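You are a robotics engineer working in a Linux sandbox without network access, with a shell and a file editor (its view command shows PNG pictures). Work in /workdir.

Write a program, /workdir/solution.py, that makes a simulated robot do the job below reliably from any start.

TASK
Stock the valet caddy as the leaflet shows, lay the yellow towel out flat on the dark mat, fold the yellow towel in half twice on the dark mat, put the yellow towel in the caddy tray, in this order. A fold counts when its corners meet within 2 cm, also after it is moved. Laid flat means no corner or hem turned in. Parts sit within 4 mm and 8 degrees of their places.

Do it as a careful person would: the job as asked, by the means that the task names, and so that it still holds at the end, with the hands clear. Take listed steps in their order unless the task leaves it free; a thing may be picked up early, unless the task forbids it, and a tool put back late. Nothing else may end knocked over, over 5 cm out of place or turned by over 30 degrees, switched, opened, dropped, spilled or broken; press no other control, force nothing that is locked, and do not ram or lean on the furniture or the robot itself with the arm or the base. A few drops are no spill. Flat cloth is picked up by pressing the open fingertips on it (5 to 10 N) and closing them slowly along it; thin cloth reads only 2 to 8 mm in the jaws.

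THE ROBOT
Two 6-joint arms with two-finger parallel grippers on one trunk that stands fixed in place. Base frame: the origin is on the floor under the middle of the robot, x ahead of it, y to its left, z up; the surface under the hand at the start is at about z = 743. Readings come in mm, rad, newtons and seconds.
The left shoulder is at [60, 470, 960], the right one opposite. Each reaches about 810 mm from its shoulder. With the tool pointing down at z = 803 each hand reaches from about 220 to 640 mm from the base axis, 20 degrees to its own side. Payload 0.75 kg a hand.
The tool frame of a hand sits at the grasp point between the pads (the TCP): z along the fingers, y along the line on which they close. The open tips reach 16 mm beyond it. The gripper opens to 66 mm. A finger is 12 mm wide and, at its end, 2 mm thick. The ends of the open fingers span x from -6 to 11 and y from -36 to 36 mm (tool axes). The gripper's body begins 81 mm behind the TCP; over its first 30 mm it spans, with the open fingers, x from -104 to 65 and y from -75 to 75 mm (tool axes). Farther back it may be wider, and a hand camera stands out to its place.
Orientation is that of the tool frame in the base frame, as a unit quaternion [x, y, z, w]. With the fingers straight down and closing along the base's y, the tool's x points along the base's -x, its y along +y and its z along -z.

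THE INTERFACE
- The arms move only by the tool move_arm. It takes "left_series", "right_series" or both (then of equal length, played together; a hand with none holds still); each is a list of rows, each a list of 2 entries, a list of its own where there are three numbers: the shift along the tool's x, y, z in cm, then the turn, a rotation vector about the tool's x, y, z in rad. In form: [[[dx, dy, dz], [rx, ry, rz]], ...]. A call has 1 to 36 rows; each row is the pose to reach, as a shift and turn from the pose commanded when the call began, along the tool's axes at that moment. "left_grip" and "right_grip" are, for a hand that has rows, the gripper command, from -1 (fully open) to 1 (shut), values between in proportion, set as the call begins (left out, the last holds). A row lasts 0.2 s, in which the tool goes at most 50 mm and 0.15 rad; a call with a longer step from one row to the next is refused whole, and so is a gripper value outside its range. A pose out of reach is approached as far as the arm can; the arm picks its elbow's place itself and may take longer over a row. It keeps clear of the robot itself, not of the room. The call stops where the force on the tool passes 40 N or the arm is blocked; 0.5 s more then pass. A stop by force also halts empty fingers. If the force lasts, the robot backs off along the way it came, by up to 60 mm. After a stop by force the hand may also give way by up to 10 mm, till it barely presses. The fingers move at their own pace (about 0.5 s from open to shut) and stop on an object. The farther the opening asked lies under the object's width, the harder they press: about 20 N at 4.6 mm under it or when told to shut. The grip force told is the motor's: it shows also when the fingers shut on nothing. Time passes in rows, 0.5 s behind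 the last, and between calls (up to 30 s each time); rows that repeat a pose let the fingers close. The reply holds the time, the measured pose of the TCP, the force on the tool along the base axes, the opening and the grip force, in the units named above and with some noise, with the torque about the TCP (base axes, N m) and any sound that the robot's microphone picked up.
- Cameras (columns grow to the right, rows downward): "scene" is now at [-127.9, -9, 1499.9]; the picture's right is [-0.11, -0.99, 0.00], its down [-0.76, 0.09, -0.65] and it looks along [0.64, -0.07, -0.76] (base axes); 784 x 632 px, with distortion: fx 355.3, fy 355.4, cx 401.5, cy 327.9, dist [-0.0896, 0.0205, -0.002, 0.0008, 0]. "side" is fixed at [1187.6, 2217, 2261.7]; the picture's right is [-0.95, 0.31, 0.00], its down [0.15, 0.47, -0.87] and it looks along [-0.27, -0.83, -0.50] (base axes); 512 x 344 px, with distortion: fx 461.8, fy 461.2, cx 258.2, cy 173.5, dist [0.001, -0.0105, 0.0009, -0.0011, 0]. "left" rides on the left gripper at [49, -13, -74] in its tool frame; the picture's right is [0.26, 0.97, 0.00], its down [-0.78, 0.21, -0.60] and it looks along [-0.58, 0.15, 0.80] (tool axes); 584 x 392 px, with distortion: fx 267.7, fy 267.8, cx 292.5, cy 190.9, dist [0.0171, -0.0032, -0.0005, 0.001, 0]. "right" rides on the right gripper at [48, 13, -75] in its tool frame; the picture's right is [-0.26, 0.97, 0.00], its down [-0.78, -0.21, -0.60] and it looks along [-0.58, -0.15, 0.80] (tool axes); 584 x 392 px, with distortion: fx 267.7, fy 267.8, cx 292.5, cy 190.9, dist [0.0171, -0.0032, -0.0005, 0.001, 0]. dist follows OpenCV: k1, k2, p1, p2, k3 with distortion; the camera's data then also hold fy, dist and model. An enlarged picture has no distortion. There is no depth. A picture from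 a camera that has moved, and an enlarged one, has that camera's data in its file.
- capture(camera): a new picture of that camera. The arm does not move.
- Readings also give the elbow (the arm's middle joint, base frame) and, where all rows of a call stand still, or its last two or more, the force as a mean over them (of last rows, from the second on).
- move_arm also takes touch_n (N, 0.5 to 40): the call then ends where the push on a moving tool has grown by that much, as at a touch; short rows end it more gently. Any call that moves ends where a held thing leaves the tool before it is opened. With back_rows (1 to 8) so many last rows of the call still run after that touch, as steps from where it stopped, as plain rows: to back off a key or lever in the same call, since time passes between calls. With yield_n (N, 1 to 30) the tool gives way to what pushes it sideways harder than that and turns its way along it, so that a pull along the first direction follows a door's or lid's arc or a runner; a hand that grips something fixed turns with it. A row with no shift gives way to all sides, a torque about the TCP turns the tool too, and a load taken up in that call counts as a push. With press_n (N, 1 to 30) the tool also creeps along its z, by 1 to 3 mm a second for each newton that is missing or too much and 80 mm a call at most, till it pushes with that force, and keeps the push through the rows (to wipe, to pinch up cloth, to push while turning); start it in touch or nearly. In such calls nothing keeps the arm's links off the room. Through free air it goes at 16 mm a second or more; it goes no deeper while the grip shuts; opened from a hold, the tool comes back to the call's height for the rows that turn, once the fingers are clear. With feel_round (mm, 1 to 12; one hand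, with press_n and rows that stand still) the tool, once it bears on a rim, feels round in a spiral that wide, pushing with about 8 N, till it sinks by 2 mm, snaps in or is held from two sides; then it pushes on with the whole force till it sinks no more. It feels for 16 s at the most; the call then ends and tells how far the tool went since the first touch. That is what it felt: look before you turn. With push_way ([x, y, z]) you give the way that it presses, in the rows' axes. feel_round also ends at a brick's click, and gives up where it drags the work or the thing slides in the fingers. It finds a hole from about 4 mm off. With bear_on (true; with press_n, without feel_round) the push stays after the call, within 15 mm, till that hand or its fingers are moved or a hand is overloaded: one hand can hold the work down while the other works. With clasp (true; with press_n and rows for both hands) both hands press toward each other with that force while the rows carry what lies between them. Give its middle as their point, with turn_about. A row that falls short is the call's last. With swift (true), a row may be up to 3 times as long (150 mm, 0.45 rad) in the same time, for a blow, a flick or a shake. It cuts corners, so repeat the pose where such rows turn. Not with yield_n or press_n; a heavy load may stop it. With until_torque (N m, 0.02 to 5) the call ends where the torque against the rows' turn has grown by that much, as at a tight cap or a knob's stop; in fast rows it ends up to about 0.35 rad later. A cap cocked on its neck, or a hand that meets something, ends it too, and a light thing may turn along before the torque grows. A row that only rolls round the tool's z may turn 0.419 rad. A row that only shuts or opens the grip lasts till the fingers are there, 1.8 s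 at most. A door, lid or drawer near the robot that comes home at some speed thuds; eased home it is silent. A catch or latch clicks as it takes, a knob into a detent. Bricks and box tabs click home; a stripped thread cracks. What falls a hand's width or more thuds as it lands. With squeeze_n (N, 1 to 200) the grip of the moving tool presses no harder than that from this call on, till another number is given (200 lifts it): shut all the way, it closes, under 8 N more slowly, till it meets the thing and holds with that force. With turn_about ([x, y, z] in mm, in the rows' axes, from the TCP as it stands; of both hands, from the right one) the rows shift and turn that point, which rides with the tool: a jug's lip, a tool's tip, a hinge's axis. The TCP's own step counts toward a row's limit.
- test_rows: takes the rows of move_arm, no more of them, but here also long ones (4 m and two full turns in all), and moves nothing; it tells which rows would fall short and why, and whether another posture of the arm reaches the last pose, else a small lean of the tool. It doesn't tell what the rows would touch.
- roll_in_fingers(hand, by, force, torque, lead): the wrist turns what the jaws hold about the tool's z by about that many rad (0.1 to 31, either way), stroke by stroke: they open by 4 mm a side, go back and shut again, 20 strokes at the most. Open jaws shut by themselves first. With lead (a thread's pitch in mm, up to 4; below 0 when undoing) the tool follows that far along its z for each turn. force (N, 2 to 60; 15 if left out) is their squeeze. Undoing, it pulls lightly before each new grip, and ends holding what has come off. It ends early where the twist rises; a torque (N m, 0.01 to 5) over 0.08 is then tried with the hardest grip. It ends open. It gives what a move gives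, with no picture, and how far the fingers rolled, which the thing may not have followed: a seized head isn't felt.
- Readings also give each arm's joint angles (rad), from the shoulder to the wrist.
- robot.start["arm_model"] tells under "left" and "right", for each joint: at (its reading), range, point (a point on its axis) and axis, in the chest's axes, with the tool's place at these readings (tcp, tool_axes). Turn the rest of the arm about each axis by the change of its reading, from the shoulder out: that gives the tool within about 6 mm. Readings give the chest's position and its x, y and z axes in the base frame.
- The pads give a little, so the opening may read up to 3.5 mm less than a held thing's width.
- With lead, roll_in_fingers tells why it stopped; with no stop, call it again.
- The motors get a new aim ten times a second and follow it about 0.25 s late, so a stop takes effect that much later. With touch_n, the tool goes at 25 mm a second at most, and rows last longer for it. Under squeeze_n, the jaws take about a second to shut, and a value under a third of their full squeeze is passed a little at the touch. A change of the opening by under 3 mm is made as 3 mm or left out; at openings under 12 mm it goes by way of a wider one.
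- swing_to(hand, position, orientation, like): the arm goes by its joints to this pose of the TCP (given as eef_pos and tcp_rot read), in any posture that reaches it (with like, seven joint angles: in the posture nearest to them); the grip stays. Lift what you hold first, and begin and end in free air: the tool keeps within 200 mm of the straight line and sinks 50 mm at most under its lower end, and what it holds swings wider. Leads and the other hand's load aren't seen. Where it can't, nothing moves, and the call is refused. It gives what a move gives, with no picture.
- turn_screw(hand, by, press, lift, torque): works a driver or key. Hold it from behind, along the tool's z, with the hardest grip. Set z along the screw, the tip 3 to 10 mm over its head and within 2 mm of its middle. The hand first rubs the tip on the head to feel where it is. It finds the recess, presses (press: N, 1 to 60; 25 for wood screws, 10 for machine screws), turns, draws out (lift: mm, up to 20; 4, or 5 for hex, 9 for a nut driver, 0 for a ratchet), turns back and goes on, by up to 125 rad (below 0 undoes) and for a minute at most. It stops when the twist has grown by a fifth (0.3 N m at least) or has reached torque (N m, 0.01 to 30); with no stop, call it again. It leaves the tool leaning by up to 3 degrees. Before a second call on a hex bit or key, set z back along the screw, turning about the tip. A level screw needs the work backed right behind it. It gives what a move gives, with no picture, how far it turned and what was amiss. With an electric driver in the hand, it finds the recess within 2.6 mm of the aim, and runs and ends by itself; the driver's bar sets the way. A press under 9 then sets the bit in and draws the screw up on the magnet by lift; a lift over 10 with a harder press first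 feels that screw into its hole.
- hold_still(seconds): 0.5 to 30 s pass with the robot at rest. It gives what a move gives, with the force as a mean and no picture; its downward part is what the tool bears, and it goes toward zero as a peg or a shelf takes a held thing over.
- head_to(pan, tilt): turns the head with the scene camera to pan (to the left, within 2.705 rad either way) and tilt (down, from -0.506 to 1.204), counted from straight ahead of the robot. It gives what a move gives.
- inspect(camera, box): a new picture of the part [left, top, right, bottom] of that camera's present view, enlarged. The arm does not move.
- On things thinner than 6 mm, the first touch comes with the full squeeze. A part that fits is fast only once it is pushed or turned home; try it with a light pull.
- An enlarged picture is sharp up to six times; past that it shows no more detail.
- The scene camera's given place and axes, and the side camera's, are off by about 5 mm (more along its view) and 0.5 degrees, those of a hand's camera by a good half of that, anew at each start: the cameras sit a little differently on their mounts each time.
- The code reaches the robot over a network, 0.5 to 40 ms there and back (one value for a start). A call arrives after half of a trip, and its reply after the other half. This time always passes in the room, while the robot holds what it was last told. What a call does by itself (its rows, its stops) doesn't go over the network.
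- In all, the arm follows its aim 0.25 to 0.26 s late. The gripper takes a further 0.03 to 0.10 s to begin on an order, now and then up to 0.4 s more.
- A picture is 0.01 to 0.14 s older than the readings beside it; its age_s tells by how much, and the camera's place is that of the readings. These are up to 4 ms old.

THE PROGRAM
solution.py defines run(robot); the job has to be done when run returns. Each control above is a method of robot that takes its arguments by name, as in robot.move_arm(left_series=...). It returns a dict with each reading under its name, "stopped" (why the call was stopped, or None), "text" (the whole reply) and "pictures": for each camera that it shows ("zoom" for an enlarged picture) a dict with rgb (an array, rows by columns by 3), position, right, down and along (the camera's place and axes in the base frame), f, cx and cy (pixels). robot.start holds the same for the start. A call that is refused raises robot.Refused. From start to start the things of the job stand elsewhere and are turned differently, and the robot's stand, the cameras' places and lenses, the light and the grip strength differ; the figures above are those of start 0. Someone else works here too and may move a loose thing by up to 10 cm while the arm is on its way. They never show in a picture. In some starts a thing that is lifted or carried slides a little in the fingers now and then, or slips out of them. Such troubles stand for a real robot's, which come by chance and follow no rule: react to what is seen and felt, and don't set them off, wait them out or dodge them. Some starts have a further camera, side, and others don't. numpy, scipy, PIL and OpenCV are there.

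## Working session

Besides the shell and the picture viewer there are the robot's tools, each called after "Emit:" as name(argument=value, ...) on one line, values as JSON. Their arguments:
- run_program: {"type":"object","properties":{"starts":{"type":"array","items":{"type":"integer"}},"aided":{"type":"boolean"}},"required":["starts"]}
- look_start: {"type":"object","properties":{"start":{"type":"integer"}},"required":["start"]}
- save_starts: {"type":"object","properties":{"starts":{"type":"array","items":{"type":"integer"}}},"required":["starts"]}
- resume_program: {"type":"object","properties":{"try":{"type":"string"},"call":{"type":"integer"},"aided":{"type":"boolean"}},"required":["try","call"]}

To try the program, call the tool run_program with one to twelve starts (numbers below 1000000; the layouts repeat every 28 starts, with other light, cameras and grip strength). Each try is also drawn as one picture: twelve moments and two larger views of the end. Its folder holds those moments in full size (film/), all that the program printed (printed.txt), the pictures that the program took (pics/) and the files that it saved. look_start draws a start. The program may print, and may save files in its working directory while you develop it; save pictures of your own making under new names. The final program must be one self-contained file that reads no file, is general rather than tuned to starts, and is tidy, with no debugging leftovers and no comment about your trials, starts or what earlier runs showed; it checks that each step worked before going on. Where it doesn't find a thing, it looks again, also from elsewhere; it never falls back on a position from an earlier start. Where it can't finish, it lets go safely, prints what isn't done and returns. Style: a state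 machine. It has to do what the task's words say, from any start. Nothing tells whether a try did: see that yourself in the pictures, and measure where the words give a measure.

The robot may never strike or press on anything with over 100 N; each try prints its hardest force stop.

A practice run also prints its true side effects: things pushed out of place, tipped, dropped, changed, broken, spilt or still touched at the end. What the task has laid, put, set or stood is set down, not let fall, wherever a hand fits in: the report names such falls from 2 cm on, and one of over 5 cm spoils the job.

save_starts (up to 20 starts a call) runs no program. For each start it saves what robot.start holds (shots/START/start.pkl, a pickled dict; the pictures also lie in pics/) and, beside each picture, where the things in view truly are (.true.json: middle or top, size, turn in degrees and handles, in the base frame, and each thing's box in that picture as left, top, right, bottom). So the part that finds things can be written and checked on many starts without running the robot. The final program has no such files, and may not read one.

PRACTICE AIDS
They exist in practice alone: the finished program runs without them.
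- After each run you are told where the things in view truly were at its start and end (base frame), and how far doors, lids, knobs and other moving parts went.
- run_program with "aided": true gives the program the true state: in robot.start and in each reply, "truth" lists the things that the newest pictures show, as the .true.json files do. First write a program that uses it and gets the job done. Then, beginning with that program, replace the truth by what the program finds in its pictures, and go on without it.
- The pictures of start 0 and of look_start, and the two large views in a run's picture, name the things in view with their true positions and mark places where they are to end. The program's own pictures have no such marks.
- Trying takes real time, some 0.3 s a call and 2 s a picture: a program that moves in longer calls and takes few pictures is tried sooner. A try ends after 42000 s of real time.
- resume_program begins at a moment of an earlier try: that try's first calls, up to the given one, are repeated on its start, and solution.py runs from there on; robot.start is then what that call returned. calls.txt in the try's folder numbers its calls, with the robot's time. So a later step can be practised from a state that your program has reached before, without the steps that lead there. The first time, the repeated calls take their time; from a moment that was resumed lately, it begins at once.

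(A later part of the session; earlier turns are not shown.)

View /workdir/view/a.png

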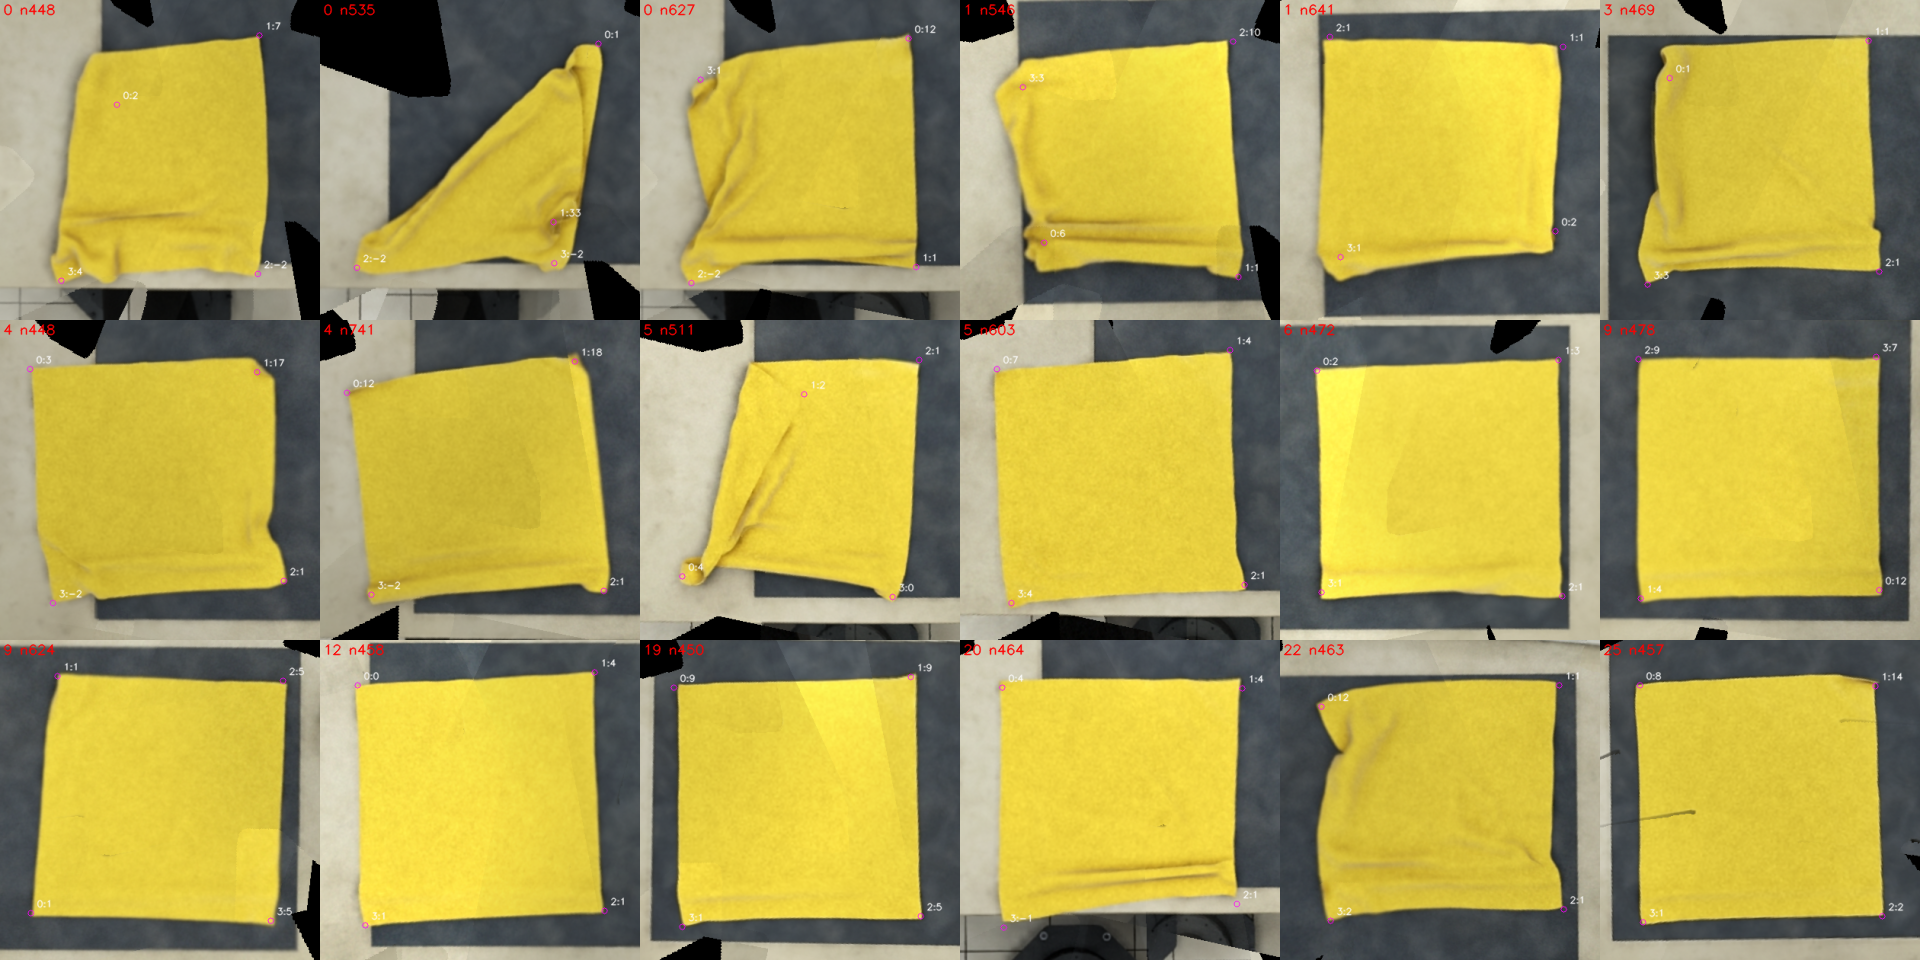

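```bash
cd /workdir && wc -l src/* && cat src/00_head* src/10_geometry* src/20_arm*
```

```text
    32 src/00_head.py
   179 src/10_geometry.py
   333 src/20_arm.py
   140 src/30_calibration.py
   293 src/40_kit.py
   238 src/50_handling.py
   218 src/60_towel.py
   214 src/70_cloth.py
   227 src/80_stock.py
   425 src/90_towel_job.py
  2299 total
"""Stocks the valet caddy, then spreads, folds and stows the yellow towel."""
import copy
import itertools
import math
import re
from collections import Counter
from contextlib import suppress
from dataclasses import dataclass, field, replace
from enum import Enum, auto

import cv2
import numpy as np
from scipy import ndimage
from scipy.optimize import least_squares, linear_sum_assignment
from scipy.spatial.transform import Rotation

# Lengths are in mm and angles in rad, in the robot's base frame unless noted.
UP = np.array([0.0, 0.0, 1.0])
MAT_Z = 743.0
BENCH_Z = 740.0
MAT_HALF = np.array([200.0, 210.0])
WORK_AREA = np.array([[-235.0, -480.0], [200.0, 548.0]])    # the bench, from the mat's middle
DECK_X, DECK_Z = 170.0, 835.0       # front edge and top of the robot's own deck
TIP = 16.0                          # the fingertips reach this far beyond the TCP
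FULL_OPENING = 66.0
TRAVEL_Z = 1010.0                   # a held bottle clears the standing ones


class Trouble(Exception):
    """A step did not work out; the state machine decides what to do about it."""


# ---------------------------------------------------------------- geometry

def turned(vector):
    """The rotation matrix of a rotation vector."""
    return cv2.Rodrigues(np.asarray(vector, float))[0]


def turn_of(matrix):
    """The rotation vector of a rotation matrix."""
    return Rotation.from_matrix(matrix).as_rotvec()


def length(vector):
    return np.linalg.norm(vector, axis=-1)


def unit(vector):
    vector = np.asarray(vector, float)
    return vector / (length(vector)[..., None] + 1e-9)


def wrap(angle):
    return (angle + math.pi) % (2 * math.pi) - math.pi


def bearing(vector):
    return math.atan2(vector[1], vector[0])


def heading(angle):
    return np.stack([np.cos(angle), np.sin(angle)], -1)


def across(vector):
    """A plane vector turned a quarter turn to the left."""
    vector = np.asarray(vector, float)
    return np.stack([-vector[..., 1], vector[..., 0]], -1)


def at(xy, z):
    """Plane points raised to the height z."""
    xy = np.asarray(xy, float)[..., :2]
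    return np.concatenate([xy, np.broadcast_to(z, xy.shape[:-1])[..., None]], -1)


@dataclass
class Frame:
    """A position and heading on the bench."""
    origin: np.ndarray
    yaw: float

    def world(self, local):
        local = np.asarray(local, float)
        x = heading(self.yaw)
        return self.origin + local[..., :1] * x + local[..., 1:2] * across(x)

    def local(self, world):
        x = heading(self.yaw)
        offset = np.asarray(world, float)[..., :2] - self.origin
        return np.stack([offset @ x, offset @ across(x)], -1)


@dataclass
class Place:
    """A tool pose: the TCP, the heading the hand camera looks in when the fingers point
    down, and the lean of the fingers from the vertical (direction times angle)."""
    point: np.ndarray
    yaw: float
    lean: np.ndarray = field(default_factory=lambda: np.zeros(2))

    @property
    def axes(self):
        tilt = turned([self.lean[1], -self.lean[0], 0.0])
        return tilt @ turned(self.yaw * UP) @ np.diag([-1.0, 1.0, -1.0])

    @property
    def tip(self):
        return self.point + TIP * self.axes[:, 2]

    def world(self, local):
        return self.point + np.asarray(local, float) @ self.axes.T

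    def local(self, world):
        return (np.asarray(world, float) - self.point) @ self.axes

    def shifted(self, shift):
        return replace(self, point=self.point + shift)

    def at_height(self, z):
        return replace(self, point=at(self.point, z))

    def with_tip(self, tip):
        return self.shifted(tip - self.tip)

    def toward(self, other, share):
        return Place(self.point + share * (other.point - self.point),
                     self.yaw + share * (other.yaw - self.yaw),
                     self.lean + share * (other.lean - self.lean))


class View:
    """A picture with the place and lens of the camera that took it."""

    def __init__(self, picture):
        self.rgb = np.ascontiguousarray(picture["rgb"])
        self.origin = np.array(picture["position"], float)
        u, _, v = np.linalg.svd(np.array([picture["right"], picture["down"], picture["along"]]))
        self.axes = (u @ v).T
        self.lens = np.array([[picture["f"], 0, picture["cx"]],
                              [0, picture.get("fy", picture["f"]), picture["cy"]], [0, 0, 1.0]])
        self.distortion = np.array(picture.get("dist", np.zeros(5)), float)
        self.size = np.array(self.rgb.shape[1::-1])
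        self.free = np.ones(self.rgb.shape[:2], bool)       # not hidden by the fingers

    def project(self, points):
        local = (np.asarray(points, float) - self.origin) @ self.axes
        depth = np.maximum(local[..., 2], 1e-3)
        x, y = local[..., 0] / depth, local[..., 1] / depth
        square = np.minimum(x * x + y * y, 4.0)
        k1, k2, p1, p2, k3 = self.distortion
        gain = 1 + square * (k1 + square * (k2 + square * k3))
        x, y = np.clip(x, -9, 9), np.clip(y, -9, 9)
        u = x * gain + 2 * p1 * x * y + p2 * (square + 2 * x * x)
        v = y * gain + 2 * p2 * x * y + p1 * (square + 2 * y * y)
        return np.stack([u, v], -1) * self.lens.diagonal()[:2] + self.lens[:2, 2]

    def sight(self, pixels):
        """The directions of pixels in the camera's own axes."""
        pixels = np.asarray(pixels, float)
        flat = cv2.undistortPoints(pixels.reshape(-1, 1, 2), self.lens, self.distortion)
        return at(flat.reshape(pixels.shape), 1.0)

    def on_level(self, pixels, z):
        rays = self.sight(pixels) @ self.axes.T
        return self.origin + rays * ((z - self.origin[2]) / np.minimum(rays[..., 2:], -1e-3))

    def sample(self, image, points, outside=0.0):
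        return pick(image, self.project(points), outside)

    def behind(self, bodies):
        """A copy in which convex bodies, each given by points, hide a part of the picture."""
        hidden = np.zeros(self.free.shape, np.uint8)
        for points in bodies:
            pixels = self.project(points).clip(-5000, 5000).round().astype(np.int32)
            cv2.fillConvexPoly(hidden, cv2.convexHull(pixels), 1)
        view = copy.copy(self)
        view.free = self.free & ~grown(hidden, 0.02 * self.lens[0, 0])
        return view

    def sees(self, points):
        return self.sample(self.free.astype(np.float32), points) > 0.99


def pick(image, pixels, outside=0.0):
    """The values of an image at fractional pixels."""
    image = np.asarray(image, np.float32)
    flat = np.asarray(pixels, np.float32).reshape(-1, 2)
    count = len(flat)
    grid = np.resize(flat, (count // 1024 + 1, 1024, 2)) if count else np.zeros((1, 1, 2), np.float32)
    values = cv2.remap(image, grid, None, cv2.INTER_LINEAR, borderValue=(outside,) * 4)
    return values.reshape(-1, *image.shape[2:])[:count].reshape(pixels.shape[:-1] + image.shape[2:])


def blurred(image, sigma):
    return cv2.GaussianBlur(np.asarray(image, np.float32), (0, 0), sigma)


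def disc(radius):
    return cv2.getStructuringElement(cv2.MORPH_ELLIPSE, (2 * int(radius) + 1,) * 2)


def grown(mask, radius):
    return cv2.dilate(mask.astype(np.uint8), disc(radius)) > 0


def shrunk(mask, radius):
    return cv2.erode(mask.astype(np.uint8), disc(radius)) > 0


# ---------------------------------------------------------------- the arms

class Arm:
    """One arm's kinematics, with its calibrated joint offsets and its joints' friction."""

    JOINTS = [0, 1, 3, 4, 5, 6]
    LAG_RISING = np.array([3.0, 10.0, 8.0, 3.0, 2.0, 4.0]) / 1000
    LAG_FALLING = np.array([-3.0, -25.0, -6.0, -3.0, -9.0, -4.0]) / 1000
    LOWEST = np.array([-2.0, -1.2, 0.55, -1.5, 0.2, -2.9])
    HIGHEST = np.array([2.0, 1.05, 2.7, 1.5, 2.1, 2.9])

    def __init__(self, name, start):
        model, chest = start["arm_model"][name], np.array(start["chest position"])
        self.name = name
        self.side = 1.0 if name == "left" else -1.0
        self.home = np.array(model["at"])[self.JOINTS]
        self.home_axes = unit(np.array(model["axis"])[self.JOINTS])
        self.home_points = np.array(model["point"])[self.JOINTS] + chest
        self.home_tcp = np.array(model["tcp"]) + chest
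        self.home_tool = Rotation.from_matrix(np.array(model["tool_axes"]).T).as_matrix()
        self.shoulder = self.home_points[1]
        self.offsets = np.zeros(6)      # true joint angles less the readings
        self.mount = np.zeros(6)        # the camera's shift and turn on its mount
        self.lag = np.zeros(6)          # commanded joint angles less the readings
        self.gains = np.ones(3)         # the camera's white balance
        self.load = None                # the part that the fingers hold
        self.obstacles = []             # the parts that stand by while it handles the towel
        self.read(start)
        self.eye_point = self.eye(View(start["pictures"][name]))[0]

    def read(self, reply):
        rough = np.array(reply[self.name + "_joint angles"])[self.JOINTS]
        self.told_point = np.array(reply[self.name + "_eef_pos"])
        self.told_axes = Rotation.from_quat(reply[self.name + "_tcp_rot"]).as_matrix()
        self.joints = self.refine(self.told_point, self.told_axes, rough)[0]
        self.width = reply[self.name + "_width"]
        self.force = np.array(reply[self.name + "_contact_force"])

    def forward(self, joints):
        """The TCP, the tool's axes and the Jacobian at these joint angles."""
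        turn, shift = np.eye(3), np.zeros(3)
        axes, points = [], []
        for axis, point, angle in zip(self.home_axes, self.home_points, joints - self.home):
            axes.append(turn @ axis)
            points.append(turn @ point + shift)
            turn = turn @ turned(axis * angle)
            shift = points[-1] - turn @ point
        tcp = turn @ self.home_tcp + shift
        jacobian = np.hstack([np.cross(axes, tcp - np.array(points)), axes]).T
        return tcp, turn @ self.home_tool, jacobian

    def refine(self, point, axes, joints):
        for _ in range(20):
            tcp, tool, jacobian = self.forward(joints)
            error = np.r_[point - tcp, turn_of(axes @ tool.T)]
            if length(error[:3]) < 0.05 and length(error[3:]) < 2e-4:
                return joints, True
            step = np.linalg.lstsq(jacobian, error, rcond=None)[0]
            joints = joints + step * min(1.0, 0.5 / np.abs(step).max())
        return joints, False

    def azimuth(self, point):
        return bearing(point[:2] - self.shoulder[:2])

    def solve(self, place, slack=0.0):
        """The joint readings that truly put the tool at a place; None if it is out of reach."""
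        axes = place.axes
        wrist = place.point - length(self.home_tcp - self.home_points[4]) * axes[:, 2]
        if length(wrist - self.shoulder) > length(np.diff(self.home_points[[1, 2, 4]], axis=0)).sum():
            return None
        azimuth = self.azimuth(wrist)
        seed = np.array([-self.side * azimuth, 0.3, 1.3, 0.0, 1.2, self.side * (place.yaw - azimuth)])
        joints, found = self.refine(place.point, axes, seed)
        joints = joints - self.offsets
        within = np.all(joints > self.LOWEST - slack) and np.all(joints < self.HIGHEST + slack)
        return joints if found and within else None

    def reaches(self, *places):
        return all(self.solve(place) is not None for place in places)

    @property
    def place(self):
        """Where the tool truly is."""
        tcp, axes, _ = self.forward(self.joints + self.offsets)
        lean = unit(axes[:2, 2]) * math.acos(np.clip(-axes[2, 2], -1, 1))
        upright = turned([-lean[1], lean[0], 0.0]) @ axes
        near = self.side * (self.joints[5] + self.joints[3] - self.joints[0])
        return Place(tcp, near + wrap(bearing(-upright[:, 0]) - near), lean)

    def lag_after(self, lag, step):
        """The friction's lag once the joints have been asked to turn by a step."""
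        share = np.clip(np.abs(step) / 0.003, 0, 1)
        falling = self.LAG_FALLING.copy()
        falling[1] *= length(self.told_point[:2] - self.shoulder[:2]) / 330
        return lag + share * (np.where(step > 0, self.LAG_RISING, falling) - lag)

    def camera(self, joints, eye, offsets, mount):
        """The true origin and axes of the hand camera; eye is its told place on the tool."""
        tcp, axes, _ = self.forward(joints + offsets)
        return tcp + axes @ (eye[0] + mount[:3]), axes @ turned(mount[3:]) @ eye[1]

    def eye(self, view):
        return self.told_axes.T @ (view.origin - self.told_point), self.told_axes.T @ view.axes

    def finger_outlines(self):
        """For each finger, points in the tool's axes whose hull encloses it."""
        half = self.width / 2
        shape = np.array([[x, y, z] for z, xs, ys in FINGER_SECTIONS for x in xs for y in ys])
        return [(shape + [0, half, 0]) * [1, side, 1] for side in (1, -1)]

    def leaning(self, point, yaw=None, most=0.7, spare=12.0):
        """The most upright place, leaning away from the shoulder, that reaches a point."""
        way = unit(point[:2] - self.shoulder[:2])
        for angle in np.arange(0.0, most + 0.01, 0.05):
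            place = Place(np.array(point, float), bearing(way) if yaw is None else yaw, way * angle)
            if self.reaches(place.shifted(at(way * spare, spare))):
                return place
        raise Trouble(f"the {self.name} hand does not reach {np.round(point)}")

    def aimed(self, target, distance, yaw, lean):
        """The place from which the camera sees a target just beyond the open fingertips."""
        axes = Place(target, yaw, lean).axes
        return Place(target - axes @ (self.eye_point + distance * SIGHT_LINE), yaw, lean)

    def viewpoints(self, target, distance, lowest):
        """Places from which to look down on a target, the best first and each from another side."""
        azimuth, found = self.azimuth(target), []
        for roll in (0.0, 0.8, -0.8, 1.6, -1.6, 2.4, -2.4):
            for outward in np.arange(0.0, 0.9, 0.1):
                lean = outward * heading(azimuth) - 0.3 * heading(azimuth + roll)
                place = self.aimed(target, distance, azimuth + roll, lean)
                if place.point[2] > lowest and self.reaches(place, self.aimed(target, distance, azimuth + roll, 0.9 * lean)):
                    found.append((outward + 0.05 * abs(place.yaw - self.place.yaw), place))
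                    break
        return [place for _, place in sorted(found, key=lambda pair: pair[0])]

    def within_reach(self, place):
        """A place in free air, leaning further out or in if that is needed to reach it."""
        way = unit(place.point[:2] - self.shoulder[:2])
        for angle in sorted(0.05 * np.arange(-10, 29), key=lambda angle: abs(angle - 0.01)):
            leant = replace(place, lean=place.lean + way * angle)
            if self.reaches(leant, leant.shifted(at(way * 8, 0.0))):
                return leant
        raise Trouble(f"the {self.name} hand does not reach {np.round(place.point)}")


SIGHT_LINE = np.array([-0.32, 0.0, 0.947])      # in the tool's axes
# A finger's cross sections in the tool's axes: z, its extent in x, and in y beyond the pad.
FINGER_SECTIONS = [(17.0, (-5.0, 7.0), (0.0, 3.0)),
                   (-14.0, (-8.0, 15.0), (0.0, 14.0)),
                   (-36.0, (-11.0, 17.0), (0.0, 38.0)),
                   (-70.0, (-16.0, 15.0), (0.0, 36.0))]
# The gripper's body as boxes in the tool's axes: its rail, its motor, its stalk and the camera.
BODY = np.array([[[-25.0, -75.0, -111.0], [42.0, 75.0, -81.0]],
                 [[-28.0, -40.0, -170.0], [28.0, 40.0, -111.0]],
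                 [[-104.0, -25.0, -150.0], [-28.0, 25.0, -95.0]],
                 [[35.0, -25.0, -90.0], [65.0, 25.0, -62.0]]])
BODY_POINTS = np.array([point for box in BODY for point in itertools.product(*np.linspace(*box, 6).T)])


def hands_apart(first, second):
    """The gap between the bodies of two hands at their places."""
    points = np.vstack([a.local(b.world(BODY_POINTS)) for a, b in ((first, second), (second, first))])[:, None]
    return float(length(np.maximum(BODY[:, 0] - points, points - BODY[:, 1]).clip(0)).min())


class Rig:
    """The robot's controls in terms of true places."""

    def __init__(self, robot):
        self.robot = robot
        self.left, self.right = self.arms = [Arm(name, robot.start) for name in ("left", "right")]

    def other(self, arm):
        return self.right if arm is self.left else self.left

    def _read(self, reply):
        for arm in self.arms:
            arm.read(reply)
        return reply

    def wait(self, seconds):
        self._read(self.robot.hold_still(seconds=seconds))

    @staticmethod
    def _steps(paths, speed):
        """The paths cut into rows, with the same number of rows for each arm."""
        steps = {arm: [] for arm in paths}
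        starts = {arm: arm.place for arm in paths}
        for goals in zip(*paths.values()):
            goals = dict(zip(paths, goals))
            count = max(max(length(goal.point - starts[arm].point),
                            330 * length(turn_of(goal.axes @ starts[arm].axes.T)),
                            330 * abs(goal.yaw - starts[arm].yaw))
                        for arm, goal in goals.items()) / (0.2 * speed)
            count = max(1, math.ceil(count))
            for arm, goal in goals.items():
                steps[arm] += [starts[arm].toward(goal, (i + 1) / count) for i in range(count)]
            starts = goals
        return steps

    def _keep_apart(self, ways):
        now = {arm: arm.place for arm in self.arms}
        least = min(5.0, hands_apart(*now.values()) - 2)
        for places in zip(*ways.values()):
            if hands_apart(*{**now, **dict(zip(ways, places))}.values()) < least:
                raise Trouble("the hands would meet")

    def move(self, paths, speed=200.0, opening=None, pause=0, **options):
        """Takes each arm through its places (mm a second); returns why it stopped, or None."""
        paths = {arm: path if isinstance(path, list) else [path] for arm, path in paths.items()}
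        plans, ways = {}, self._steps(paths, speed)
        self._keep_apart(ways)
        for arm, steps in ways.items():
            plans[arm] = [arm.solve(step, slack=0.1) for step in steps + steps[-1:] * pause]
            if any(joints is None for joints in plans[arm]):
                raise Trouble(f"a way is out of the {arm.name} hand's reach")
        first, count = 0, len(next(iter(plans.values())))
        while first < count:
            call = dict(options)
            lags = {}
            for arm, plan in plans.items():
                call[arm.name + "_series"], lags[arm] = self._rows(arm, plan[first:first + 36])
            stopped = self._call(call, plans, opening)
            for arm, lag in lags.items():
                arm.lag = lag * (0.0 if stopped else 1.0)
            brushed = re.search(r"row (\d+).*left the tool", stopped or "")
            if stopped and (not brushed or any(arm.load for arm in plans)):
                return stopped
            first += max(1, int(brushed[1]) - 1) if brushed else 36     # cloth that slides off is no hindrance
        short = any(length(arm.place.point - path[-1].point) > 25 for arm, path in paths.items())
        return "a hand fell short" if short else None

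    @staticmethod
    def _rows(arm, plan):
        """Rows that lead the joints by their friction's lag, and the lag at their end."""
        origin, axes, _ = arm.forward(arm.joints + arm.lag)
        rows, lag, last = [], arm.lag, arm.joints
        shift, turn = np.zeros(3), np.eye(3)
        for joints in plan:
            lag, last = arm.lag_after(lag, joints - last), joints
            tcp, tool, _ = arm.forward(joints + lag)
            step, swing = axes.T @ (tcp - origin) - shift, turn_of(turn.T @ axes.T @ tool)
            share = 1 / max(1.0, length(step) / 49, length(swing) / 0.147)
            shift, turn = shift + share * step, turn @ turned(share * swing)
            rows.append([(shift / 10).tolist(), turn_of(turn).tolist()])
        return rows, lag

    def _call(self, call, arms, opening):
        if opening is not None:
            for arm in arms:
                call[arm.name + "_grip"] = float(np.clip(1 - 2 * opening / FULL_OPENING, -1, 1))
        try:
            return self._read(self.robot.move_arm(**call))["stopped"]
        except self.robot.Refused as refusal:
            raise Trouble(f"a move was refused: {refusal}") from None

    def allows(self, arm, place):
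        """Whether the robot lets a hand go straight to a place, which may be near its own deck."""
        origin, axes, _ = arm.forward(arm.joints + arm.lag)
        joints = arm.solve(place, slack=0.1)
        if joints is None:
            return False
        tcp, tool, _ = arm.forward(joints)
        row = [(axes.T @ (tcp - origin) / 10).tolist(), turn_of(axes.T @ tool).tolist()]
        return "fall short" not in self.robot.test_rows(**{arm.name + "_series": [row]})["text"]

    def stay(self, arms, rows=1, opening=None, **options):
        """Rows that stand still, to work the fingers or to press."""
        call = {arm.name + "_series": [[[0, 0, 0], [0, 0, 0]]] * rows for arm in arms}
        return self._call({**call, **options}, arms, opening)

    def press(self, shifts, force, rows, opening=None, **options):
        """Presses hands down while each slides by its shift in all but the last two rows."""
        call = {"press_n": force}
        for arm, shift in shifts.items():
            step = at(shift, 0.0) @ arm.told_axes / 10
            call[arm.name + "_series"] = [[(min(1.0, row / (rows - 2)) * step).tolist(), [0, 0, 0]]
                                          for row in range(1, rows + 1)]
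        call["push_way"] = unit(sum(-UP @ arm.told_axes for arm in shifts)).tolist()
        return self._call({**call, **options}, list(shifts), opening)

    def go(self, paths, **options):
        """A move that has to reach its end."""
        stopped = self.move(paths, **options)
        if stopped:
            raise Trouble(f"a move ended early: {stopped}")

    def settle(self, arm, goal, spot=np.zeros(3), within=1.0, tries=3):
        """Corrects sideways until a spot that rides with the tool stands where the goal has it."""
        for _ in range(tries):
            here = arm.place
            miss = (goal.world(spot) - here.world(spot))[:2]
            trace('  settle', miss, here.point[2] - goal.point[2], length(here.lean - goal.lean) * 1000)  # dev
            if length(miss) < within:
                return
            self.go({arm: here.shifted(at(0.8 * miss, -0.7))}, pause=3)

    def travel(self, arm, goal, height=TRAVEL_Z, **options):
        """Goes up, over and down to a place."""
        here = arm.place
        path = [goal]
        if goal.point[2] < height - 5:
            path.insert(0, arm.within_reach(goal.at_height(height)))
        if here.point[2] < height - 15:
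            path.insert(0, arm.within_reach(here.at_height(height)))
        self.go({arm: path}, **options)

    def rest(self, arm):
        """Draws a hand back to its own side, out of the other's way."""
        goal = Place(at(arm.shoulder[:2] + [270.0, 0.0], TRAVEL_Z + 40), 0.0)
        if length(arm.place.point - goal.point) > 60:
            self.travel(arm, goal)

    def _true_view(self, arm, picture):
        view = View(picture)
        view.rgb = cv2.transform(view.rgb, np.diag(arm.gains))
        view.joints, view.eye = arm.joints, arm.eye(view)
        view.origin, view.axes = arm.camera(arm.joints, view.eye, arm.offsets, arm.mount)
        return view.behind([arm.place.world(outline) for outline in arm.finger_outlines()])

    def look(self, arm):
        return self._true_view(arm, self.robot.capture(camera=arm.name)["pictures"][arm.name])

    def enlarge(self, arm, view, points, margin=0.0):
        """An enlarged picture of the part of a present view that holds the points."""
        pixels = view.project(points).reshape(-1, 2)
        low = np.clip(pixels.min(0) - margin, 0, view.size - 12)
        high = np.clip(pixels.max(0) + margin, low + 10, view.size - 1)
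        reply = self.robot.inspect(camera=arm.name, box=[int(v) for v in (*low, *high)])
        return self._true_view(arm, reply["pictures"]["zoom"])
```

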